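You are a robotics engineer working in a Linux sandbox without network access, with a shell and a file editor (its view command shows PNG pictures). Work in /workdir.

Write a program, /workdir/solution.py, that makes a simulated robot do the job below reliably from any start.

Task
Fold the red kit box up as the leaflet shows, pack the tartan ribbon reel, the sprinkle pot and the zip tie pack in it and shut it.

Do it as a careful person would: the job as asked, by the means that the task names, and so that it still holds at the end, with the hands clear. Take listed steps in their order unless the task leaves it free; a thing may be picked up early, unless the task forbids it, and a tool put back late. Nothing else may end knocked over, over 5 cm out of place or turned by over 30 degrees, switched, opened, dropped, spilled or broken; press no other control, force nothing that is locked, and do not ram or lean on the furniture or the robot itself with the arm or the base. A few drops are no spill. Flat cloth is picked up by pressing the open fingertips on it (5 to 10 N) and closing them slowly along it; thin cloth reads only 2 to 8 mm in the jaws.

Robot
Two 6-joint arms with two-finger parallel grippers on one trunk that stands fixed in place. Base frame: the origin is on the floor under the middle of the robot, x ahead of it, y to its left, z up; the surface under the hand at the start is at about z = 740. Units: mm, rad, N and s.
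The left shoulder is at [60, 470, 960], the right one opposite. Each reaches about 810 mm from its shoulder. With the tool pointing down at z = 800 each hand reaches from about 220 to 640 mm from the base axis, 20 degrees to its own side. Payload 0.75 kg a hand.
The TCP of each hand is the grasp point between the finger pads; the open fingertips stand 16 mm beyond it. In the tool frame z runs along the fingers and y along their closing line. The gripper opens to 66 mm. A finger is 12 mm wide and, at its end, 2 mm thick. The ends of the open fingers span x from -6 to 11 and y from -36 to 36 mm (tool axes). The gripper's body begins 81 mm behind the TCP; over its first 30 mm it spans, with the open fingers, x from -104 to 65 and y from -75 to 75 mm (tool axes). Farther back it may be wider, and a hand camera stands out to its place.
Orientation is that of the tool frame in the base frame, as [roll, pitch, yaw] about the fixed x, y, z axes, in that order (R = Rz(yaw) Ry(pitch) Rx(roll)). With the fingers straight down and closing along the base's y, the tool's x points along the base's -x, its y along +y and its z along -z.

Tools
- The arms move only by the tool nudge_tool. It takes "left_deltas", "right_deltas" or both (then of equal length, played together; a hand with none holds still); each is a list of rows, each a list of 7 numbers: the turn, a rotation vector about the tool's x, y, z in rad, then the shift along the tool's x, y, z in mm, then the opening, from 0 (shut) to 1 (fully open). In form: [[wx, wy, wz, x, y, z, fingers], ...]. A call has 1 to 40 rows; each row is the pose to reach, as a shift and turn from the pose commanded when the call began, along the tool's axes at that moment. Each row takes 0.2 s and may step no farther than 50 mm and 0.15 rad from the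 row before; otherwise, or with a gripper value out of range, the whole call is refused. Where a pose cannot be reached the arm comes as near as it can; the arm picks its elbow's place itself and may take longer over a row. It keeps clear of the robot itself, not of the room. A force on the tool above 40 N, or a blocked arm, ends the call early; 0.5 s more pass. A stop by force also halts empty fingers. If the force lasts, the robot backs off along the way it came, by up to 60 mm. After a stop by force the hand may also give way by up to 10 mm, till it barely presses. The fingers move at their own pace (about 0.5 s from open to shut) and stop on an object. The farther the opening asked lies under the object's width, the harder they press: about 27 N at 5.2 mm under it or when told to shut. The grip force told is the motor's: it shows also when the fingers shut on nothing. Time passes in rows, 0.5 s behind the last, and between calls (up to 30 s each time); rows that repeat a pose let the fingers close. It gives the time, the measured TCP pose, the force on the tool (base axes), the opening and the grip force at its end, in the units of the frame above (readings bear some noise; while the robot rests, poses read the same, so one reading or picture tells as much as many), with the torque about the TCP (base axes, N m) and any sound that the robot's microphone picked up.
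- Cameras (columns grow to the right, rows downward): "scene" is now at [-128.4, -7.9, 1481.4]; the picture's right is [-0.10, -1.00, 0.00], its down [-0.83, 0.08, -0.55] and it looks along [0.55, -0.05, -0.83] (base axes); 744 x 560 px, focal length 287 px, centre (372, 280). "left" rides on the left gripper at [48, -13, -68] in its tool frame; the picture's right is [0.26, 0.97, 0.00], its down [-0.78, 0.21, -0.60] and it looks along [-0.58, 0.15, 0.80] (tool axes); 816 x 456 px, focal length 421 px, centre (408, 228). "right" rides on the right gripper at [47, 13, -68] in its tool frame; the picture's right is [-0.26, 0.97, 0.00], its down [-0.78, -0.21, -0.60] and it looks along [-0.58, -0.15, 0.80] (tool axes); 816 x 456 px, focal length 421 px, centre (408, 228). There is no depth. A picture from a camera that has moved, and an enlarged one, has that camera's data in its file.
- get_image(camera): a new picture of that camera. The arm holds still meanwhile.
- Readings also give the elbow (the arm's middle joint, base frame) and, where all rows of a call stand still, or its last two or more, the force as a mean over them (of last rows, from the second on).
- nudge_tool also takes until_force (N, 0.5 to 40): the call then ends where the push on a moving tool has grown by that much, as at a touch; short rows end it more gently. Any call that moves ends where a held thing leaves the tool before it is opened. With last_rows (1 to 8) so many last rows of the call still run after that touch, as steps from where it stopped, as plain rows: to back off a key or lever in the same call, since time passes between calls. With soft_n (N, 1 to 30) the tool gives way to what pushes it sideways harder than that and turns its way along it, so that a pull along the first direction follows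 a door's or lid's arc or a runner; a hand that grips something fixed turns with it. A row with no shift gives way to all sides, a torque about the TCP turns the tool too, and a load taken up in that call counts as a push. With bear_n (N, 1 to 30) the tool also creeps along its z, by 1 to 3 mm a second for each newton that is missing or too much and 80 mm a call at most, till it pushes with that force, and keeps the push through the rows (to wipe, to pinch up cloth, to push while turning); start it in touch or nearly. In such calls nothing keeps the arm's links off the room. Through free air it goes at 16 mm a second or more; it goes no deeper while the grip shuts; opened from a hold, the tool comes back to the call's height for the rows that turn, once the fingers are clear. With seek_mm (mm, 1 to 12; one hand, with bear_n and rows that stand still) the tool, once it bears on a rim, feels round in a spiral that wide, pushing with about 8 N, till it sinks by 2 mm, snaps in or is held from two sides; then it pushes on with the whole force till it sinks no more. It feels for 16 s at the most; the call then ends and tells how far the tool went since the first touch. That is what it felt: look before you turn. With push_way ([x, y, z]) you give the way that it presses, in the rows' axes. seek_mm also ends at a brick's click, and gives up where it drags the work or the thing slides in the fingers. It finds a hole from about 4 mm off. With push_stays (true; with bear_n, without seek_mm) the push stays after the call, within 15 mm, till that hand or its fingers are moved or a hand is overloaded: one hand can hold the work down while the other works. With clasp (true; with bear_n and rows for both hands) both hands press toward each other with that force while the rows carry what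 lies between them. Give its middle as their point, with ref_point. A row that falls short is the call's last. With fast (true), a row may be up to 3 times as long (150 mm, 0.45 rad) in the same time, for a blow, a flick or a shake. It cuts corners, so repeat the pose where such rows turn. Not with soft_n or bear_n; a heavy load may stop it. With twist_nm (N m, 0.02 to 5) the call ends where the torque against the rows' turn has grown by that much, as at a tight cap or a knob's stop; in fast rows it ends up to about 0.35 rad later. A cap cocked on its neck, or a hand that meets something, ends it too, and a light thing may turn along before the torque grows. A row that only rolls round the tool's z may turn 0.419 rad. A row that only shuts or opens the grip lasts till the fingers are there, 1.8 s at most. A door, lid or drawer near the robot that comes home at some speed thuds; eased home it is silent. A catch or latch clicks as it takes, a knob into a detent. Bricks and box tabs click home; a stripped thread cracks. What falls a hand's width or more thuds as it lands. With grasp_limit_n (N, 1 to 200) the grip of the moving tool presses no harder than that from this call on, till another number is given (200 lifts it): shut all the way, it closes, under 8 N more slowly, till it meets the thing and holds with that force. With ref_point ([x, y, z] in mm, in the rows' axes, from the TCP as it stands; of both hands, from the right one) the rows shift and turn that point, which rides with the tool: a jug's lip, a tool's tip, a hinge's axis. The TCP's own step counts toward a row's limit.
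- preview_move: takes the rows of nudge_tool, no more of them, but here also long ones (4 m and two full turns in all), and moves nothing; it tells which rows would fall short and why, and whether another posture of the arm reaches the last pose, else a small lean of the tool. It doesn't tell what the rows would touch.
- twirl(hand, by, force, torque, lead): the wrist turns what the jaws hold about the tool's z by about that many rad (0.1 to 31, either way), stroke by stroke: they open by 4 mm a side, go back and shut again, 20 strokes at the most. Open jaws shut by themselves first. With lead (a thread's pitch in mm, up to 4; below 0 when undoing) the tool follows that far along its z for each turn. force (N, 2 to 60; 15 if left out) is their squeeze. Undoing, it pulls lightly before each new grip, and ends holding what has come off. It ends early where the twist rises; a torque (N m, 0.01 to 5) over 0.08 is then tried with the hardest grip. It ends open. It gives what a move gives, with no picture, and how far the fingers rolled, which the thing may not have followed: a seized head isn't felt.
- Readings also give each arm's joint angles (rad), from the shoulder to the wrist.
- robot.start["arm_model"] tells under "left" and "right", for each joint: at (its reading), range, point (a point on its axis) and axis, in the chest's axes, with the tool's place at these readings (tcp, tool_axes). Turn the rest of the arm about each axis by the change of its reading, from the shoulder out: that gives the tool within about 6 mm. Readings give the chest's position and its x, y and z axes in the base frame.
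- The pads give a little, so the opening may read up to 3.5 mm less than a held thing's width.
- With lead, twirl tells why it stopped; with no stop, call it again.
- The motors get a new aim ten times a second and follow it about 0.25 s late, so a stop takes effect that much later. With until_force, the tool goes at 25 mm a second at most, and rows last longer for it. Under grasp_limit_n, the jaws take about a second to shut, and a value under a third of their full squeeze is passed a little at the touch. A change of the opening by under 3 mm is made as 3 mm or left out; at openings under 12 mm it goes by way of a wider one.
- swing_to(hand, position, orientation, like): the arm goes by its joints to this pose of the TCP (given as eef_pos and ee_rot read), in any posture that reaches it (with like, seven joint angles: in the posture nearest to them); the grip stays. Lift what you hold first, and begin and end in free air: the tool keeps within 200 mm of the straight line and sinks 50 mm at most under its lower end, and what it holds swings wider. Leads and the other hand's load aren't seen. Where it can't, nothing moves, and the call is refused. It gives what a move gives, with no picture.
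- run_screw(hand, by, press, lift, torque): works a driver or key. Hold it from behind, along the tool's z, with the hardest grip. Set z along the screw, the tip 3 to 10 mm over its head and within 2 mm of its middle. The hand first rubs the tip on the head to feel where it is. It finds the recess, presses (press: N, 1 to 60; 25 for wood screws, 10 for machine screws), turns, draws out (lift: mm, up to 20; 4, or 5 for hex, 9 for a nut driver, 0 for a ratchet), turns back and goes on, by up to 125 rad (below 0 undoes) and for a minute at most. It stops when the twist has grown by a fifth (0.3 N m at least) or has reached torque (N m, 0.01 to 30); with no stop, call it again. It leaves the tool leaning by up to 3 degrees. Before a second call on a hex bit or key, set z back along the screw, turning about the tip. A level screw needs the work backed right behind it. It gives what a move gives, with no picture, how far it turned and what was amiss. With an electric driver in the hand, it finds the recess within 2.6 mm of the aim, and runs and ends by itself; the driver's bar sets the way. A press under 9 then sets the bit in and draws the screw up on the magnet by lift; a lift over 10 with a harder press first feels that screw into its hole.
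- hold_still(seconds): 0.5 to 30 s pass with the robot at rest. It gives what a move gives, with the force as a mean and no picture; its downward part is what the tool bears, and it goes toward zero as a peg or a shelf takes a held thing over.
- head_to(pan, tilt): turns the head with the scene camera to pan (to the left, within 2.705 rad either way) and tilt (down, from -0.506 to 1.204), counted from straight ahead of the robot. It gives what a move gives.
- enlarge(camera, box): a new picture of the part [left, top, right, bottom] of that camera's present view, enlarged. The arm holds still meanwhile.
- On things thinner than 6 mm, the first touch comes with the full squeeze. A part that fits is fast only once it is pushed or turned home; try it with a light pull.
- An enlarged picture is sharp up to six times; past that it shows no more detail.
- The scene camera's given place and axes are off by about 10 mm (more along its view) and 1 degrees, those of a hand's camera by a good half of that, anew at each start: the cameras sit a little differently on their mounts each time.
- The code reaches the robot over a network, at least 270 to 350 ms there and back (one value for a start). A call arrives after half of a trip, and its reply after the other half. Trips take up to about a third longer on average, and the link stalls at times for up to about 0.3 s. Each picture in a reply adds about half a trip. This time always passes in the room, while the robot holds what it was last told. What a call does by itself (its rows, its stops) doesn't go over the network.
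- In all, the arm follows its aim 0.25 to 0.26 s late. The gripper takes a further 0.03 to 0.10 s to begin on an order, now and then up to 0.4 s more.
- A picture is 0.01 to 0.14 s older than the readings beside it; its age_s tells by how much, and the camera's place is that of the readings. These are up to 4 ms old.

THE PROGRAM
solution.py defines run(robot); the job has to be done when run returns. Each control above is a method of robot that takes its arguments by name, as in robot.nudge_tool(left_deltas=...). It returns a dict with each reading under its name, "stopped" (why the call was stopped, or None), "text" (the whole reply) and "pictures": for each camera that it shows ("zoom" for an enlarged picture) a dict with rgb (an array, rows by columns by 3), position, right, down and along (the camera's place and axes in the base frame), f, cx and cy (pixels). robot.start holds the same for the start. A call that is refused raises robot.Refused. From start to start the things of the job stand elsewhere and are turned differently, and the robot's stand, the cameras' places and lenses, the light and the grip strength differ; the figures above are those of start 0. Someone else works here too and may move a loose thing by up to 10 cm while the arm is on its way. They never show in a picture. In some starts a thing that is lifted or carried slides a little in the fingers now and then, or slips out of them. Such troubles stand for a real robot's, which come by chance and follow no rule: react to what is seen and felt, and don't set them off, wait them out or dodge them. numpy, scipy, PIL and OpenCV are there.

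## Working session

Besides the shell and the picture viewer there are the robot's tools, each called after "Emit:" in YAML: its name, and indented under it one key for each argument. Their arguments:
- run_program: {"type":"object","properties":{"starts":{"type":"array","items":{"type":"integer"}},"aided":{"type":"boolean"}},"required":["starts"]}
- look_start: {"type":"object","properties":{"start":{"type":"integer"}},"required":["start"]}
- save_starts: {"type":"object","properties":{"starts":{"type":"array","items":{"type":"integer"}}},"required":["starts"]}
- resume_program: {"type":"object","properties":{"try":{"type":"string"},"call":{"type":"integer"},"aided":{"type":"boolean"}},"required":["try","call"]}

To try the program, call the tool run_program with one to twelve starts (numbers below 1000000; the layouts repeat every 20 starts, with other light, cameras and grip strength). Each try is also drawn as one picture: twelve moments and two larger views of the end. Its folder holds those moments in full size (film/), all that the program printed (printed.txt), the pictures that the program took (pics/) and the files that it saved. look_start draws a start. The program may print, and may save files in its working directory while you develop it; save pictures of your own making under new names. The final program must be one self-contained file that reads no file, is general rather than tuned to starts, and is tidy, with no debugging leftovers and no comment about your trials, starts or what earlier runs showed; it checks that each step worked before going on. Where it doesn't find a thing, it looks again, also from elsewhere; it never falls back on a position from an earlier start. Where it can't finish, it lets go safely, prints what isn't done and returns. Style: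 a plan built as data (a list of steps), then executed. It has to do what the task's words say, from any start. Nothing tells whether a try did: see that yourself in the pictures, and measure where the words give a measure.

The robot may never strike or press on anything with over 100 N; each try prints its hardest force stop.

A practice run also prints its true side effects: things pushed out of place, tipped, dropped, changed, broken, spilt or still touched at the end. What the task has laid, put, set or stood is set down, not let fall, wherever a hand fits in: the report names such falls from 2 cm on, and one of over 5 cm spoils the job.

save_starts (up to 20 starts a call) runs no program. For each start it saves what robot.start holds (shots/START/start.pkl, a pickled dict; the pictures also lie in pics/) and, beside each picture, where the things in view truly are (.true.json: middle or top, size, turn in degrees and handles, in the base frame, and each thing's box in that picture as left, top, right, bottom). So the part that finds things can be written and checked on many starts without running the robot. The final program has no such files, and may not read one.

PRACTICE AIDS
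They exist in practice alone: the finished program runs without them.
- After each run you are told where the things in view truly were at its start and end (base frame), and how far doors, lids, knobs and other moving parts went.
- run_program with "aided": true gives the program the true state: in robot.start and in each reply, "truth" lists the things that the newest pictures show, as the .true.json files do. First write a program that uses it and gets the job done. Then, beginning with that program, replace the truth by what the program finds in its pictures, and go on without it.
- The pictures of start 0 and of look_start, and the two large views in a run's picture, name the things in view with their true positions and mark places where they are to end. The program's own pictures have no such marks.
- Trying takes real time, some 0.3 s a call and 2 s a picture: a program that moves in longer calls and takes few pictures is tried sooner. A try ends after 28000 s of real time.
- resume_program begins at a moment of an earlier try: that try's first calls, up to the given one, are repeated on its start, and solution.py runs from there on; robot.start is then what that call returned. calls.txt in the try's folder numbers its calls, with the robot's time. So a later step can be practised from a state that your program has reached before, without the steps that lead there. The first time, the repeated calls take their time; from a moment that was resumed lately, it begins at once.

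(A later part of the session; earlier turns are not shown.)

```bash
cd /workdir && cat src/d_sight.py src/e_table.py src/f_rig.py
```

```text
# ---------------------------------------------------------------------------- seeing the box

RIMS = rim_samples(5.0)
BORDERS = {name: np.linspace(c, np.roll(c, -1, 0), 10, axis=1).reshape(-1, 3)
           for name, c in CORNERS.items()}
Edges = namedtuple('Edges', 'panel point pixel normal tan mask')
Fit = namedtuple('Fit', 'camera angles seen share score')


def camera_pose(picture):
    axes = np.array([picture['right'], picture['down'], picture['along']]).T
    return pose(axes, picture['position'])


def sample(image, pixels):
    at = (pixels - 0.5).astype(np.float32)
    return cv2.remap(image, at[..., 0], at[..., 1], cv2.INTER_LINEAR,
                     borderMode=cv2.BORDER_REPLICATE)


def disc(size):
    return cv2.getStructuringElement(cv2.MORPH_ELLIPSE, (size, size))


def peaks(strength, good, reach):
    """For each row, the offset from its middle of the best good peak, and whether it has one."""
    offsets = np.arange(strength.shape[1]) - strength.shape[1] // 2
    merit = np.where(good, strength / (1 + (2 * offsets / reach) ** 2), 0)[:, 1:-1]
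    merit *= (strength[:, 1:-1] >= strength[:, :-2]) & (strength[:, 1:-1] >= strength[:, 2:])
    rows, k = np.arange(len(merit)), merit.argmax(1) + 1
    a, b, c = (strength[rows, k + d] for d in (-1, 0, 1))
    return offsets[k] + np.clip((a - c) / np.minimum(a - 2 * b + c, -1e-6) / 2, -1, 1), \
        merit[rows, k - 1] > 0


class View:
    """A picture, with how red each pixel is and where the robot's dark parts hide the scene."""

    def __init__(self, picture, black=0):
        self.f, self.centre = picture['f'], np.array([picture['cx'], picture['cy']])
        self.camera = camera_pose(picture)
        self.rgb = cv2.GaussianBlur(picture['rgb'].astype(np.float32), (0, 0), 0.7)
        self.size = np.array(self.rgb.shape[1::-1])
        red, green, _ = cv2.split(self.rgb)
        self.chroma = red - green
        self.red = np.minimum(self.chroma / (red + green + 20), 0.42)
        dark = self.rgb.max(2) < np.where((self.red < 0.24) & (self.red > -0.1), 80, black)
        dark = cv2.morphologyEx(np.uint8(dark), cv2.MORPH_OPEN, disc(7))
        self.hidden = np.float32(cv2.dilate(dark, disc(9)))
        self.card = np.clip((self.red - 0.26) / 0.08, -1, 1) * (1 - self.hidden)

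    def project(self, camera, points):
        d = (points - camera[:3, 3]) @ camera[:3, :3]
        return self.centre + self.f * d[..., :2] / np.maximum(d[..., 2:], 1)

    def cast(self, camera, pixels, z):
        """Where the rays through pixels meet the level z."""
        d = (np.asarray(pixels, float) - self.centre) / self.f @ camera[:3, :2].T + camera[:3, 2]
        return camera[:3, 3] + d * (z - camera[2, 3]) / d[..., 2:]

    def inside(self, pixels, border=3):
        return ((pixels > border) & (pixels < self.size - border)).all(-1)

    def edges(self, camera, angles):
        """Where the box, seen from this pose in its frame, shows red against something else."""
        F, eye = places(angles), camera[:3, 3]
        eyes = np.einsum('kji,kj->ki', F[:, :3, :3], eye - F[:, :3, 3])
        face = np.where(eyes[:, 2] > CARD / 2, CARD, 0)
        mask = np.zeros(self.size[::-1], np.uint8)
        for name, T, z in zip(NAMES, F, face):
            border = apply(T, BORDERS[name] + z * UP)
            border = border[(border - eye) @ camera[:3, 2] > 10]
            if len(border):
                cv2.fillPoly(mask, [np.int32((self.project(camera, border) - 0.5) * 8)], 1, shift=3)

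        k, point, way, cut = RIMS
        out = np.cross(way, UP)
        near, far = point + face[k, None] * UP, point + (CARD - face[k, None]) * UP
        local = np.array([near, far, near + way, near + out])
        world = np.einsum('nij,mnj->mni', F[k, :3, :3], local) + F[k, :3, 3]
        at, behind, ahead, beside = self.project(camera, world)
        rays = (world[0] - eye) @ F[:, :3, :3]
        hit = (CARD / 2 - eyes[:, 2:]) / (rays[..., 2] + 1e-9)
        spots = eyes[:, None, :2] + hit[..., None] * rays[..., :2]
        within = (spots @ HULLS[:, :, :2].transpose(0, 2, 1) + HULLS[:, None, :, 2] < 1).all(2)
        within &= (hit > 0) & (hit < 1 - 2 / norm(world[0] - eye))
        within[k, np.arange(len(k))] = False
        seen = ~within.any(0) & self.inside(at) & ((world[0] - eye) @ camera[:3, 2] > 30)

        normal = unit((ahead - at)[:, ::-1] * (1, -1))
        band = cut & (((eyes[k] - near) * out).sum(1) > 0)
        normal *= np.sign(((beside - at + band[:, None] * (behind - at)) * normal).sum(1))[:, None]
        width = band * ((behind - at) * normal).sum(1)
        band &= (width > 1.2) & ((world[3] - world[0])[:, 2] > 0.45)
        blurred = np.where(band | (width <= 0), 0, 1.5 / np.maximum(width, 2.5))[:, None]
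        near, at = near + blurred * (far - near), at + blurred * (behind - at)

        def covered(pixels):
            column, row = np.clip(pixels, 0, self.size - 1).astype(int).T
            return mask[row, column] > 0

        first = seen & covered(at - 2.5 * normal) & (band | ~covered(at + 2.5 * normal))
        second = seen & band & covered(behind + 2.5 * normal)
        return Edges(np.r_[k[first], k[second]], np.r_[near[first], far[second]],
                     np.r_[at[first], behind[second]], np.r_[normal[first], -normal[second]],
                     np.r_[band[first], band[second]], mask)

    def profiles(self, edges, reach):
        """Across each edge: how sharply red falls off, where that can be card, and if in sight."""
        offsets = np.arange(-reach - 3, reach + 3.5)
        pixels = edges.pixel[:, None] + offsets[:, None] * edges.normal[:, None]
        red, hidden = sample(self.red, pixels), sample(self.hidden, pixels)[:, 2:-2] > 0.5
        hidden |= ~self.inside(pixels[:, 2:-2])
        level = np.where(edges.tan[:, None], red, sample(self.chroma, pixels))
        fall, inner = level[:, 1:-3] - level[:, 3:-1], level[:, :-4]
        outer = np.minimum(level[:, 3:-1], level[:, 4:]) / np.where(edges.tan, .72, .55)[:, None]
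        good = (red[:, :-4] > 0.28) & (fall > inner / 8) & (outer < inner) & ~hidden
        return fall, good, ~hidden[:, reach + 1]

    def match(self, edges, reach):
        """The edges that have a partner in the picture, moved to the partner's pixel."""
        if not len(edges.panel):
            return edges
        offset, found = peaks(*self.profiles(edges, reach)[:2], reach)
        edges = edges._replace(pixel=edges.pixel + offset[:, None] * edges.normal)
        return Edges(*(column[found] for column in edges[:-1]), edges.mask)

    def judge(self, camera, angles, reach=2):
        """How well a guess explains the picture, and the share of its edges that are there."""
        edges = self.edges(camera, angles)
        if not len(edges.panel):
            return -np.inf, 0
        _, good, shown = self.profiles(edges, reach)
        found = (good[:, 1:-1].any(1) & shown).sum()
        area = cv2.mean(self.card, edges.mask)[0] * cv2.countNonZero(edges.mask)
        scale = self.f / norm(camera[:3, 3])
        return found - 0.45 * shown.sum() + area / (60 * scale ** 2), found / max(shown.sum(), 40)

    def refine(self, camera, angles, slack, hinge_slack, reaches):
        """Fits the camera's pose in the box frame and the creases to the picture's edges.

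        slack says how far the box may turn (rad) and shift, hinge_slack how far a crease may.
        """
        prior = np.r_[slack, np.radians(np.ones(len(HINGES)) * hinge_slack) + 1e-6]
        total, doubt, angles = np.zeros(len(prior)), prior, dict(angles)
        for reach in reaches:
            found = self.match(self.edges(camera, angles), reach)
            if len(found.panel) < 12:
                break
            F = places(angles)
            P = np.einsum('nij,nj->ni', F[found.panel, :3, :3], found.point) + F[found.panel, :3, 3]
            d = (P - camera[:3, 3]) @ camera[:3, :3]
            slope = np.c_[found.normal, -(found.normal * d[:, :2]).sum(1) / d[:, 2]]
            slope = self.f * slope / d[:, 2:] @ camera[:3, :3].T
            J = [np.cross(P, slope), slope]
            for j, name in enumerate(HINGES):
                lever = P - apply(F[j + 1], PANELS[name].hinge)
                axis = F[j + 1, :3, :3] @ cross(PANELS[name].way, UP)
                J.append((np.cross(lever, slope) @ axis * CARRIED[found.panel, j])[:, None])
            J = np.hstack(J) * prior
            error = ((found.pixel - self.project(camera, P)) * found.normal).sum(1)
            step = np.zeros(len(prior))
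            for width in np.geomspace(reach, max(reach / 5, 0.7), 6):
                weighted = J.T / (1 + ((error - J @ step) / width) ** 2) ** 2 / (2 * width) ** 2
                covariance = np.linalg.inv(weighted @ J + np.eye(len(prior)))
                step = covariance @ (weighted @ error - total)
            total, doubt = total + step, np.sqrt(np.diag(covariance)) * prior
            camera = inv(twist(step[:6] * prior[:6])) @ camera
            for name, change in zip(HINGES, np.degrees(step[6:] * prior[6:])):
                angles[name] += change
        score, share = self.judge(camera, angles)
        edges = self.edges(camera, angles)
        support = CARRIED[self.match(edges, 2).panel].sum(0) / (CARRIED[edges.panel].sum(0) + 4)
        seen = {name for name, d, s in zip(HINGES, np.degrees(doubt[6:]), support)
                if d < 3 and s > 0.35}
        return Fit(camera, angles, seen, share, score)


SLIDING = np.array([.001, .001, .05, 12, 12, .3])
PLAN_X, PLAN_Y = np.mgrid[40:860:5.0, -880:640:5.0]


def plan_view(view, image):
    """An image laid out on the table's plane, on the grid PLAN_X, PLAN_Y."""
    pixels = view.project(view.camera, np.dstack([PLAN_X, PLAN_Y, np.full_like(PLAN_X, TABLE)]))
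    return sample(image, pixels) * view.inside(pixels)


def follow(view, camera, angles, guesses):
    """Fits the box to a view; guesses gives the range in which to look for some creases."""
    slack = np.array([15 if name in guesses else 0.7 for name in HINGES])
    fit = view.refine(camera, angles, SLIDING, 0.7, (24, 12, 6, 3))
    for name, (low, high) in guesses.items():
        step = 1.2 if name in BACK[:2] else 3
        tries = [{**fit.angles, name: a} for a in np.arange(low, high + step, step)]
        best = max(tries, key=lambda guess: view.judge(fit.camera, guess, 3)[0])
        fit = view.refine(fit.camera, best, SLIDING, slack, (8, 4))
    return view.refine(fit.camera, fit.angles, SLIDING, slack, (6, 3, 3))


def search(view, angles, near, yaws):
    """The likeliest places of the box on the whole table; near is where it last was."""
    seen, found = np.float32(plan_view(view, view.card)), []
    for yaw in yaws:
        B, shape = on_table(*near, yaw), np.zeros((181, 181), np.uint8)
        for name, F in zip(NAMES, places(angles)):
            pixels = view.project(view.camera, apply(B @ F, CORNERS[name]))
            cells = (view.cast(view.camera, pixels, TABLE)[:, :2] - near) / 5 + 90
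            cv2.fillPoly(shape, [np.int32(cells[:, ::-1] * 8)], 1, shift=3)
        template = np.float32(shape * 2.0 - cv2.dilate(shape, disc(7)))
        scores = cv2.matchTemplate(np.pad(seen, 90), template, cv2.TM_CCORR)
        cell = np.unravel_index(scores.argmax(), scores.shape)
        found.append((scores[cell], PLAN_X[cell], PLAN_Y[cell], yaw))
    return [on_table(*spot[1:]) for spot in sorted(found, reverse=True)[:3]]


# ---------------------------------------------------------------------------- seeing the table
# A mark is an outline on a thing inside of which a tint is stronger than outside. Where
# the outline faces the camera it lies lower by its drop; where not, it counts by its back.

Block = namedtuple('Block', 'pose low high')
Mark = namedtuple('Mark', 'tint rim out drop back', defaults=(0, 1))
Shape = namedtuple('Shape', 'block marks')
TINTS = {'light': lambda r, g, b: np.log(np.minimum(np.minimum(r, g), b) + 10) / 0.12,
         'dark': lambda r, g, b: -np.log(np.maximum(np.maximum(r, g), b) + 10) / 0.5,
         'yellow': lambda r, g, b: np.maximum(np.minimum(r, g) - b, 0) / (r + g + b + 30) / 0.1,
         'blue': lambda r, g, b: np.maximum(b - np.maximum(r, 0.8 * g), 0) / (r + g + b + 30) / 0.08}


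def circle(radius, z, facing=1):
    angles = np.arange(0, 360, 12)
    out = np.c_[cos(angles), sin(angles), 0 * angles]
    return radius * out + z * UP, facing * out


def oblong(tint, placed, low, high, drop=0):
    """A block whose top face shows as a rectangle of this tint."""
    t = np.linspace(0.08, 0.92, 10)
    rim = np.r_[np.c_[t, 0 * t], np.c_[t, 0 * t + 1], np.c_[0 * t, t], np.c_[0 * t + 1, t]]
    rim = low + np.c_[rim, np.ones(len(rim))] * np.subtract(high, low)
    out = np.repeat([-Y, Y, -X, X], len(t), 0)
    return Shape(Block(placed, low, high), [Mark(tint, rim, out, drop)])


def cylinder(radius, height, *marks):
    return Shape(Block(SUPPORTED, (-radius, -radius, 0), (radius, radius, height)), marks)


SUPPORTED = pose(np.eye(3), 3.5 * UP)
PLATFORM = Block(np.eye(4), (-400, -700, 765), (176, 700, 833))
LEAFLET = oblong('light', pose(turn(Y, 27 - 90), NOTHING), (0, -210, -70), (297, 210, 0))
TRAY = oblong('light', np.eye(4), (-140, -80, 0), (140, 80, 12))
ITEMS = {
    'tartan ribbon reel': cylinder(28, 25, Mark('light', *circle(28, 25), 1, 0.05),
                                   Mark('dark', *circle(28, 1), 0, 0.001)),
    'sprinkle pot': cylinder(25, 26, Mark('blue', *circle(25, 26), 7),
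                             Mark('blue', *circle(19, 26, -1))),
    'zip tie pack': oblong('yellow', SUPPORTED, (-55, -18, 0), (55, 18, 20), 20)}


def spot_shape(view, shape, spans, widths):
    """Where, among the spans of x, y and yaw, a shape fits a view best: its block and a merit."""
    tints = {mark.tint: TINTS[mark.tint](*cv2.split(view.rgb)) for mark in shape.marks}
    for width in widths:
        places = np.array(list(product(*spans[:2], [0])))
        found = []
        for yaw in spans[2]:
            T, merit = on_table(0, 0, yaw) @ shape.block.pose, 0
            eye = apply(inv(T), view.camera[:3, 3] - places.mean(0))
            for tint, rim, out, drop, back in shape.marks:
                facing = (unit(eye - rim) * out).sum(1) > 0.1
                rim, weight = rim - np.outer(facing, drop * UP), np.where(facing, 1, back)
                points = apply(T, [rim - width * out, rim + width * out])
                inner, outer = view.project(view.camera, points[:, None] + places[:, None])
                step = np.clip(sample(tints[tint], inner) - sample(tints[tint], outer), -0.4, 1)
                merit += step * view.inside(inner) @ weight / weight.sum() / len(shape.marks)
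            found.append((merit.max(), *places[merit.argmax(), :2], yaw))
        merit, *best = max(found)
        spans = [middle + np.arange(-4, 5) * np.ptp(span[:2]) / 3 if len(span) > 1 else span
                 for middle, span in zip(best, spans)]
    return shape.block._replace(pose=on_table(*best) @ shape.block.pose), merit


def red_heaps(view, B):
    """Blocks for the large red things that lie beside the flat blank."""
    blank = np.zeros(PLAN_X.shape, np.uint8)
    cells = (box_points(B, FLAT)[:, 1::-1] - (PLAN_Y[0, 0], PLAN_X[0, 0])) / 5
    cv2.fillConvexPoly(blank, cv2.convexHull(np.int32(cells)), 1)
    red = np.uint8((plan_view(view, view.card) > 0.3) & (cv2.dilate(blank, disc(9)) == 0))
    count, labels = cv2.connectedComponents(cv2.morphologyEx(red, cv2.MORPH_CLOSE, disc(7)))
    heaps = [np.c_[PLAN_X[labels == k], PLAN_Y[labels == k]] for k in range(1, count)]
    return [Block(np.eye(4), (*heap.min(0), TABLE), (*heap.max(0), TABLE + 60))
            for heap in heaps if len(heap) > 300]
# ---------------------------------------------------------------------------- the robot at work

class Moved(Stuck):
    """The box is not where the step expected it."""


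def read_pose(reply, hand):
    R = Rotation.from_euler('xyz', reply[f'{hand}_ee_rot']).as_matrix()
    return pose(R, reply[f'{hand}_eef_pos'])


class Arm:
    """What an arm is aiming at, and what is known of its errors."""

    def __init__(self, hand, start):
        self.hand, self.command = hand, read_pose(start, hand)
        self.q, self.gap, self.push = ik(hand, self.command), FULL_GAP, NOTHING
        self.way, self.trim, self.offsets = np.zeros((3, 6))
        self.tool = np.eye(4)
        self.mount = self.told_mount = inv(self.command) @ camera_pose(start['pictures'][hand])

    def goal(self):
        return fk(self.hand, self.q + self.offsets) @ self.tool

    def solve(self, T):
        """The joint readings at which the tool is truly at T."""
        q = ik(self.hand, T @ inv(self.tool))
        if margin(q) < 0.03:
            raise Stuck(f'the {self.hand} hand does not reach')
        return q - self.offsets

    def aim(self, q, push):
        """The pose to command so that the soft joints come to q while the hand pushes."""
        self.way = np.clip(self.way + (q - self.q) / 0.0015, -1, 1)
        self.q, self.push = q, push
        load = weight_torques(self.hand, q)
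        friction = self.way * (BAND + BAND_PER_LOAD * np.abs(load))
        spring = jacobian(self.hand, q)[:3].T @ push / STIFFNESS
        return fk(self.hand, q + self.trim - SAG * load + friction + spring)

    def spheres(self):
        return arm_spheres(self.hand, self.q + self.offsets, self.gap)


class Job:
    """The robot, and all that is known of the box and the things around it."""

    def __init__(self, robot):
        self.robot, self.reply = robot, robot.start
        self.arms = {hand: Arm(hand, robot.start) for hand in SIGN}
        self.scene, self.scene_mount = View(robot.start['pictures']['scene']), np.eye(4)
        self.box, self.angles, self.calibrated = None, dict(FLAT), False
        self.things, self.items, self.packed = {'platform': PLATFORM}, {}, {}
        self.clicks, self.attempt = 0, 0

    def call(self, name, **arguments):
        try:
            reply = getattr(self.robot, name)(**arguments)
        except self.robot.Refused as refusal:
            raise Stuck(f'{name} was refused: {refusal}')
        self.clicks += sum(text.count('click') for text in re.findall('heard.*', reply['text']))
        if 't' in reply:
            self.reply = reply
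        return reply

    def reading(self, hand, name):
        return self.reply[f'{hand}_{name}']

    def joints(self, hand):
        coarse = np.delete(self.reading(hand, 'joint angles'), 2)
        fine = ik(hand, read_pose(self.reply, hand), coarse)
        return coarse if fine is None else fine

    def where(self, hand):
        """Where the tool truly is."""
        arm = self.arms[hand]
        return fk(hand, self.joints(hand) + arm.offsets) @ arm.tool

    def wait(self, seconds):
        self.call('hold_still', seconds=float(seconds))

    def swing(self, hand, T):
        """Moves through free air to an absolute pose, from which all later rows count."""
        arm = self.arms[hand]
        command = arm.aim(arm.solve(T), NOTHING)
        self.call('swing_to', hand=hand, position=command[:3, 3].tolist(),
                  orientation=Rotation.from_matrix(command[:3, :3]).as_euler('xyz').tolist(),
                  like=np.insert(arm.q, 2, 0).tolist())
        arm.command = command

    def play(self, paths, carrying=False, **options):
        """Takes hands along equally long paths of (true pose, opening, push)."""
        rows = []
        for points in zip(*paths.values()):
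            moves = [(self.arms[h], self.arms[h].q, self.arms[h].solve(T), gap, push)
                     for h, (T, gap, push) in zip(paths, points)]
            parts = int(max(np.abs(new - old).max() for _, old, new, *_ in moves) / 0.125) + 1
            for t in np.arange(1, parts + 1) / parts:
                rows.append({arm.hand: (arm.aim(old + (new - old) * t, push), gap)
                             for arm, old, new, gap, push in moves})
            for arm, *_, gap, _ in moves:
                arm.gap = gap
        for _ in range(6):
            rows = self.send(rows, options)
            if rows is None:
                return
            if carrying or 'left the tool' not in self.reply['text']:
                break
        for hand in paths:
            self.arms[hand].q, self.arms[hand].push = self.joints(hand), NOTHING
        raise Stuck(f'a move ended early ({self.reply["stopped"] or "out of reach"})')

    def send(self, rows, options):
        """Sends rows of commanded poses in calls of allowed size; gives those left after a stop."""
        while rows:
            last, sent = {hand: self.arms[hand].command for hand in rows[0]}, []
            deltas = {f'{hand}_deltas': [] for hand in last}
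            while rows and len(sent) < 40:
                n = max(count_steps(last[h], T, 48, 0.145) for h, (T, _) in rows[0].items())
                sent.append(rows.pop(0) if n == 1 else
                            {h: (between(last[h], T, 1 / n), gap) for h, (T, gap) in rows[0].items()})
                for hand, (T, gap) in sent[-1].items():
                    D, last[hand] = inv(self.arms[hand].command) @ T, T
                    row = np.r_[rotvec(D[:3, :3]), D[:3, 3], np.clip(gap / FULL_GAP, 0, 1)]
                    deltas[f'{hand}_deltas'].append(row.tolist())
            reply = self.call('nudge_tool', **deltas, **options)
            reset = 'is now the measured one' in reply['text']
            for hand in last:
                self.arms[hand].command = read_pose(reply, hand) if reset else last[hand]
            if reply['stopped'] or 'out of reach' in reply['text']:
                row = re.search(r'in row (\d+)', reply['text'])
                return sent[int(row.group(1)) - 1 if row else 0:] + rows
        return None

    def overview(self):
        self.scene = View(self.call('get_image', camera='scene')['pictures']['scene'])
        self.scene.camera = self.scene.camera @ self.scene_mount
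        return self.scene

    def zoom(self, points, border):
        """An enlarged view from the scene camera that takes in the points."""
        pixels, size = self.scene.project(self.scene.camera, points), self.scene.size
        low, high = pixels.min(0) - border, pixels.max(0) + border
        half = np.clip(((high - low) / size).max(), 1 / 6, 1) * size / 2
        middle = np.clip((low + high) / 2, half, size - half)
        box = np.round(np.r_[middle - half, middle + half]).astype(int).tolist()
        view = View(self.call('enlarge', camera='scene', box=box)['pictures']['zoom'])
        view.camera = view.camera @ self.scene_mount
        return view

    def hand_view(self, hand):
        view = View(self.call('get_image', camera=hand)['pictures'][hand], black=66)
        view.camera = self.where(hand) @ self.arms[hand].mount
        return view

    def look(self, guesses={}):
        """Finds the box and the guessed creases anew; gives the creases that could be seen."""
        states = [{**self.angles, **{name: span[k] for name, span in guesses.items()}}
                  for k in (0, 1)] + [self.angles]
        view = self.zoom(np.concatenate([box_points(self.box, state) for state in states]), 8)
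        fit = follow(view, inv(self.box) @ view.camera, self.angles, guesses)
        if fit.share < 0.7:
            fits = [(fit, view)]
            yaws = heading(self.box) + np.arange(-48, 49, 4)
            for B in search(self.overview(), self.angles, self.box[:2, 3], yaws)[:2]:
                view = self.zoom(np.concatenate([box_points(B, state) for state in states]), 12)
                fits.append((follow(view, inv(B) @ view.camera, self.angles, guesses), view))
            fit, view = max(fits, key=lambda pair: pair[0].share)
            if fit.share < 0.55:
                raise Stuck('the box is not to be seen')
        B = view.camera @ inv(fit.camera)
        self.box = on_table(B[0, 3], B[1, 3], heading(B))
        self.angles.update({name: fit.angles[name] for name in guesses if name in fit.seen})
        return fit.seen

    def check_box(self):
        """Follows a small shift of the box; a large one calls for a new plan."""
        before = self.box
        self.look()
        if count_steps(before, self.box, 14, 0.09) > 1:
            raise Moved('the box has moved')
```

```bash
cd /workdir && cat src/g_plan.py
```

```text
# ---------------------------------------------------------------------------- planning and moving
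# A stroke is a list of keys in the box frame: a tool pose, the opening, the force to push
# with, the mm to go in a row and the rows to rest. A choice is one way to make a stroke.

Key = namedtuple('Key', 'T gap push step rest', defaults=(NOTHING, 6, 0))
Choice = namedtuple('Choice', 'cost hand keys tag spheres', defaults=(None,))
ASIDE = {'left': pose(DOWN, (340, 260, 960)), 'right': pose(DOWN, (340, -380, 960))}
PARKED = {'left': pose(DOWN, (330, 480, 1000)), 'right': pose(DOWN, (330, -560, 1000))}


def key(R, point, touch, *rest, **named):
    """The key that has the tool's point touch at a point of the box frame."""
    return Key(pose(R, np.asarray(point, float) - R @ touch), *rest, **named)


def lifted(k, height, step=12):
    return k._replace(T=shifted(k.T, height * UP), push=NOTHING, step=step, rest=0)


def drawn_back(k, length, step=12):
    return k._replace(T=shifted(k.T, -length * k.T[:3, 2]), push=NOTHING, step=step, rest=0)


def low_corner(R):
    """The x of the fingertip's edge that is lowest at this orientation."""
    return TIP_X[0] if R[2, 0] > 0.02 else TIP_X[1] if R[2, 0] < -0.02 else tip()[0]


def leaning(lean, toward, flip):
    """The tool leaning back toward a bearing, with the jaws across the lean."""
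    way = np.array([cos(toward), sin(toward), 0])
    return frame(-way * tan(lean) - UP, flip * cross(UP, way))


def bearing(B, hand, spot):
    """The direction of the hand's shoulder from a spot, in the box frame."""
    d = apply(inv(B), SHOULDER[hand])[:2] - spot
    return np.degrees(np.arctan2(d[1], d[0]))


def strain(q):
    """How awkward a posture is; infinite where it is of no use."""
    if margin(q) < 0.1 or q[2] < 0.5 or q[4] < 0.25:
        return np.inf
    excess = ((1.2 - q[2]) / 0.35, (0.55 - q[4]) / 0.2, (0.35 - margin(q)) / 0.2,
              (abs(q[3]) - 0.8) / 0.6)
    return sum(max(0, e) ** 2 for e in excess)


class Room:
    """What the hands keep clear of when the box stands at B, but for the things to touch."""

    def __init__(self, job, B, touch=(), least=4):
        self.B, self.least = B, least
        blocks = [b for name, b in {**job.things, **job.items}.items() if name not in touch]
        self.things = len(blocks)
        blocks += [block._replace(pose=B @ block.pose) for block in job.packed.values()]
        for name, F in zip(NAMES, places(job.angles)):
            corners = CORNERS[name]
            if name not in touch and apply(F, corners)[:, 2].max() > 6:
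                blocks.append(Block(B @ F, corners.min(0), corners.max(0) + CARD * UP))
        self.poses, self.low, self.high = (np.array(column) for column in zip(*blocks))

    def distances(self, points):
        local = (points - self.poses[:, None, :3, 3]) @ self.poses[:, :3, :3]
        return block_distance(local, self.low[:, None], self.high[:, None]).min(1)

    def box_gap(self, angles):
        return self.distances(box_points(self.B, angles))[:self.things].min()

    def hand_gap(self, hand, T, gap):
        points = apply(T, hand_points(hand, gap))
        return min(self.distances(points).min(), points[24:, 2].min() - TABLE)

    def rate(self, choice):
        """The choice with the cost of its postures added, or None if it cannot be made."""
        postures, cost, gap = [], 0, np.inf
        for k in choice.keys:
            q = ik(choice.hand, self.B @ k.T)
            cost = max(cost, strain(q))
            if cost == np.inf or postures and np.abs(q - postures[-1]).max() > 1.5:
                return None
            postures.append(q)
        some = [*zip(postures, choice.keys)][::-max(1, len(postures) // 8)]
        for _, k in some + [(None, choice.keys[0])]:
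            gap = min(gap, self.hand_gap(choice.hand, self.B @ k.T, k.gap))
            if gap < self.least:
                return None
        return choice._replace(cost=choice.cost + cost + (max(0, 16 - gap) / 6) ** 2,
                               spheres=[(q, k.gap) for q, k in some])

    def rank(self, choices, count=60):
        best = sorted(filter(None, map(self.rate, choices)), key=lambda c: c.cost)[:count]
        return [c._replace(spheres=np.concatenate([arm_spheres(c.hand, *s) for s in c.spheres]))
                for c in best]


def best_pair(first, second, mismatch=lambda a, b: 0):
    """The cheapest two choices that the two hands can make together: cost and the two."""
    best = (np.inf, None, None)
    for a, b in product(first, second):
        cost = a.cost + b.cost + mismatch(a.tag, b.tag)
        if a.hand != b.hand and cost < best[0]:
            gap = sphere_gap(a.spheres, b.spheres)
            cost += np.inf if gap < 6 else (max(0, 35 - gap) / 12) ** 2
            best = min(best, (cost, a, b), key=lambda option: option[0])
    return best


def route(job, hand, T, gap):
    """A free way to T, as the poses up and across, and those down."""
    room, other, start = Room(job, job.box), job.arms[OTHER[hand]].spheres(), job.arms[hand].goal()
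    random = np.random.default_rng(job.attempt)
    detours = [[], [ASIDE[hand]], [PARKED[hand]]] + [
        [shifted(between(start, T, random.uniform()), random.uniform((-120, -150, 0), (60, 150, 160)))]
        for _ in range(40)]

    def free(poses, least):
        return all(room.hand_gap(hand, P, gap) > least for P in poses)

    for clear, vias, height in product((14 if job.calibrated else 30, 5), detours,
                                       (810, 840, 870, 910, 960, 1020, 1080)):
        ends = [shifted(E, max(0, height - E[2, 3]) * UP) for E in (start, *vias, T)]
        postures = [ik(hand, E) for E in ends]
        if any(margin(q) < 0.06 or q[2] < 0.3 for q in postures):
            continue
        across = []
        for a, b in zip(postures, postures[1:]):
            n = max(np.abs(b - a).max() / 0.11, count_steps(fk(hand, a), fk(hand, b), 38, 0.125))
            across += list(np.linspace(a, b, int(n) + 2)[1:])
        up, down = line(start, ends[0], 25, 0.1), line(ends[-1], T, 22, 0.1)
        if (free((fk(hand, q) for q in across[:-1]), clear)
                and all(sphere_gap(arm_spheres(hand, q, gap), other) > 8 for q in across[:-1])
                and all(free(leg, min(clear, room.hand_gap(hand, E, gap)) - 5)
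                        for leg, E in ((up, start), (down, T)))):
            return up + [fk(hand, q) for q in across], down
    raise Stuck(f'there is no free way for the {hand} hand')


def go(job, hand, T, gap, check=None):
    """Takes a hand through free air to T; check is called before it comes down."""
    arm = job.arms[hand]
    if np.abs(arm.solve(T) - arm.q).max() < 0.06:
        return stroke(job, hand, [Key(inv(job.box) @ T, gap, step=8)])
    across, down = route(job, hand, T, max(gap, arm.gap))
    path = [(P, arm.gap if k < 2 else gap, NOTHING) for k, P in enumerate(across + down)]
    arm.trim = np.zeros(6)
    if check:
        job.play({hand: path[:len(across)]})
        check()
        path = path[len(across):]
    job.play({hand: path})


def reach(job, hand, keys, check=None):
    go(job, hand, job.box @ keys[0].T, keys[0].gap, check)


def strokes(job, keys, braced=False, **options):
    """Takes each hand through its keys, all in the same time.

    In a braced stroke of one hand, the other, which holds the box down, pushes against it.
    """
    paths = {}
    for hand in keys:
        arm = job.arms[hand]
        arm.trim, path = np.zeros(6), [(arm.goal(), arm.gap, arm.push)]
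        for k in keys[hand]:
            (A, gap, push), T, force = path[-1], job.box @ k.T, job.box[:3, :3] @ k.push
            n = max(count_steps(A, T, k.step, k.step / 90), int(norm(force - push) / 6 + .99))
            path += [(between(A, T, t), gap + (k.gap - gap) * t, push + (force - push) * t)
                     for t in np.minimum(np.arange(1, n + 1 + k.rest) / n, 1)]
        paths[hand] = path[1:]
        if braced:
            holder = job.arms[OTHER[hand]]
            paths[holder.hand] = [
                (holder.goal(), holder.gap, holder.push * UP - 0.6 * push * (X + Y))
                for *_, push in path[1:]]
    n = max(map(len, paths.values()))
    job.play({hand: [path[int(np.ceil((k + 1) * len(path) / n)) - 1] for k in range(n)]
              for hand, path in paths.items()}, **options)


def stroke(job, hand, keys, **options):
    strokes(job, {hand: keys}, **options)


def present(job, hand):
    """The key that a hand is at."""
    arm = job.arms[hand]
    return Key(inv(job.box) @ arm.goal(), arm.gap, job.box[:3, :3].T @ arm.push)


def shortfall(job, hand):
    """By how much the fingertips have fallen short of their goal, in the box frame."""
    goal, there = apply(job.arms[hand].goal(), tip()), apply(job.where(hand), tip())
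    return job.box[:3, :3].T @ (goal - there)


def settle(job, hand, tolerance=2, tries=2):
    """Leans on the joints until the hand is where it is meant to be."""
    arm = job.arms[hand]
    for _ in range(tries):
        if norm(shortfall(job, hand)) < tolerance:
            break
        arm.trim = np.clip(arm.trim + arm.q - job.joints(hand), -.05, .05)
        job.play({hand: [(arm.goal(), arm.gap, arm.push)] * 2})


def let_go(job, *hands):
    """Eases off whichever of the hands is pressing, and lifts it."""
    for hand in hands:
        if norm(job.arms[hand].push) > 0:
            k = present(job, hand)
            stroke(job, hand, [lifted(k, 0), lifted(k, 25)])


def park(job, *hands):
    let_go(job, *hands)
    for hand in sorted(hands, key=lambda h: -job.arms[h].goal()[2, 3]):
        if count_steps(job.arms[hand].goal(), PARKED[hand], 20, 0.2) > 1:
            go(job, hand, PARKED[hand], job.arms[hand].gap)


def back_off(job):
    """Frees both hands after a mishap and brings them to their parking places."""
    for hand, arm in job.arms.items():
        k = Key(inv(job.box) @ job.where(hand), FULL_GAP, rest=3)
        if job.where(hand)[2, 3] < 980:
            for keys in ([k, drawn_back(k, 45, 9)], [k, lifted(k, 45)], [k]):
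                try:
                    stroke(job, hand, keys, grasp_limit_n=200)
                    break
                except Stuck:
                    arm.q = job.joints(hand)
    for hand in SIGN:
        try:
            park(job, hand)
        except Stuck:
            job.arms[hand].q = job.joints(hand)
        job.swing(hand, PARKED[hand])


def measure(job, guesses):
    """Looks at creases, and takes the hands out of the view until the first can be seen."""
    idle = [hand for hand in SIGN if not job.arms[hand].push.any()]
    for hands in ((), idle[:1], idle, SIGN):
        park(job, *hands)
        try:
            if job.look(guesses) >= set(list(guesses)[:1]):
                return
        except Stuck:
            pass
    raise Stuck('the box cannot be made out')


# ---------------------------------------------------------------------------- holding and sliding

def press_keys(R, spot, gap, force, level=CARD):
    touch = (low_corner(R), 0, TIP_Z)
    return [key(R, (*spot, level + 19), touch, gap), key(R, (*spot, level + 1), touch, gap),
            key(R, (*spot, level), touch, gap, -force * UP)]


def holds(job, B, hands, spots):
    """The ways to hold the box down with open fingertips at one of the spots (x, y, force)."""
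    room, found, lightest = Room(job, B), [], min(spot[2] for spot in spots)
    for hand, (*spot, force) in product(hands, spots):
        found += room.rank([
            Choice((lean / 45) ** 2 + (force - lightest) / 3, hand,
                   press_keys(leaning(lean, bearing(B, hand, spot) + swing, flip), spot, 60, force),
                   spot)
            for lean, swing, flip in product((12, 24, 34, 44), (-45, -20, 0, 25), (1, -1))], 14)
    return sorted(found, key=lambda choice: choice.cost)


def make_way(job, choice):
    """Takes the other hand off if it stands where this choice needs room."""
    other = OTHER[choice.hand]
    let_go(job, *SIGN)
    if sphere_gap(job.arms[other].spheres(), choice.spheres) < 30:
        go(job, other, ASIDE[other], job.arms[other].gap)


def hold_down(job, hold):
    make_way(job, hold)
    reach(job, hold.hand, hold.keys, job.check_box)
    stroke(job, hold.hand, hold.keys[1:3])
    job.check_box()


def sliders(job, goal):
    """Where to press to slide the box: with one hand if it needn't turn, or else with both."""
    room, arrived, ranked = Room(job, job.box), Room(job, goal), []
    reaches = {'left': (-30, -65) + (-130, -180) * int(job.angles['front wall'] < 5),
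               'right': (30, 65) + (130, 230) * int(job.angles['back wall'] < 5)}
    turning = abs(heading(inv(job.box) @ goal)) > 0.1
    for hand, ys in reaches.items():
        choices = []
        for spot, lean, swing, flip in product(product((-55, 0, 55), ys), (8, 20, 28, 36, 44),
                                               (-45, -20, 0, 30), (1, -1)):
            R = leaning(lean, bearing(job.box, hand, spot) + swing, flip)
            cost = (lean / 30) ** 2 + (-abs(spot[1]) if turning else np.hypot(*spot)) / 150
            choices.append(Choice(cost, hand, press_keys(R, spot, 0, 11), spot))
        ranked.append(room.rank(filter(None, map(arrived.rate, choices)), 40))
    if turning:
        return list(filter(None, best_pair(*ranked)[1:]))
    return sorted(ranked[0] + ranked[1], key=lambda choice: choice.cost)[:1]


def slide(job, goal, choices):
    """Slides the box over the table under the fingertips."""
    hands, start = [choice.hand for choice in choices], job.box
    make_way(job, choices[0])
    park(job, *(hand for hand in SIGN if hand not in hands))
    for choice in choices:
        reach(job, choice.hand, choice.keys, job.check_box if choice is choices[-1] else None)
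    strokes(job, {choice.hand: choice.keys[1:] for choice in choices})
    for _ in range(3):
        if len(hands) == 1:
            goal = pose(job.box[:3, :3], goal[:3, 3])
        way = line(np.eye(4), inv(job.box) @ goal, 25, 0.1)
        strokes(job, {hand: [k._replace(T=M @ k.T, step=12) for M in way]
                      for hand in hands for k in [present(job, hand)]})
        job.box = goal
        job.look()
        if count_steps(job.box, goal, 4, 0.02) == 1 or count_steps(job.box, start, 4, 0.02) == 1:
            break
    eased = {hand: k._replace(T=shifted(k.T, -shortfall(job, hand) * (1, 1, 0)))
             for hand in hands for k in [present(job, hand)]}
    strokes(job, {hand: [k._replace(push=k.push / 2), lifted(k, 0), lifted(k, 25)]
                  for hand, k in eased.items()})


def arrange(job, home, planner, later={}, ease=1.5, enough=9):
    """Gives the planner's choices, after sliding the box near home if that serves them.

    later holds crease angles that also need room; ease is what it is worth not to slide.
    """
    def remoteness(B):
        turned = heading(B) % 360 - 180
        return (((B[0, 3] - home[0]) / 28) ** 2 + ((B[1, 3] - home[1]) / 70) ** 2
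                + (turned / 7) ** 2)

    def clearance(B):
        room = Room(job, B)
        return min(room.box_gap(job.angles), room.box_gap({**job.angles, **later}))

    def better_place(yaws):
        best, effort, goal, tried = plan[0] + remoteness(job.box) - ease, plan[0], None, 0
        grid = product(home[0] + np.arange(-90, 31, 15), home[1] + np.arange(-180, 31, 12), yaws)
        for B in sorted((on_table(*spot) for spot in grid), key=remoteness):
            if effort < enough and remoteness(B) + effort > best or tried > 24 and best < np.inf:
                break
            if remoteness(B) < best and clearance(B) > 5:
                there, tried = planner(B)[0], tried + 1
                cost = there + remoteness(B) + max(0, 14 - clearance(B)) / 3
                if cost < best:
                    best, effort, goal = cost, there, B
        return goal

    plan, now = planner(job.box) if clearance(job.box) > 1 else (np.inf,), heading(job.box) % 360
    for yaws in ([now if abs(now - yaw) < 2 else yaw for yaw in range(150, 201, 10)], [now]):
        goal = better_place(yaws)
        choices = goal is not None and sliders(job, goal)
        if choices:
            slide(job, goal, choices)
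            plan = planner(job.box)
        if choices or goal is None:
            break
    if plan[0] == np.inf:
        raise Stuck('the hands find no postures for it')
    return plan[1:]


def with_holder(job, work, touch, hands, spots, mismatch=lambda a, b: 0, least=4):
    """A planner for a stroke of one hand while the other holds the box down."""
    def planner(B):
        ranked = Room(job, B, touch, least).rank(work(B) if callable(work) else work)
        helpers = [hand for hand in hands if any(choice.hand != hand for choice in ranked)]
        return best_pair(ranked, holds(job, B, helpers, spots), mismatch)
    return planner
```

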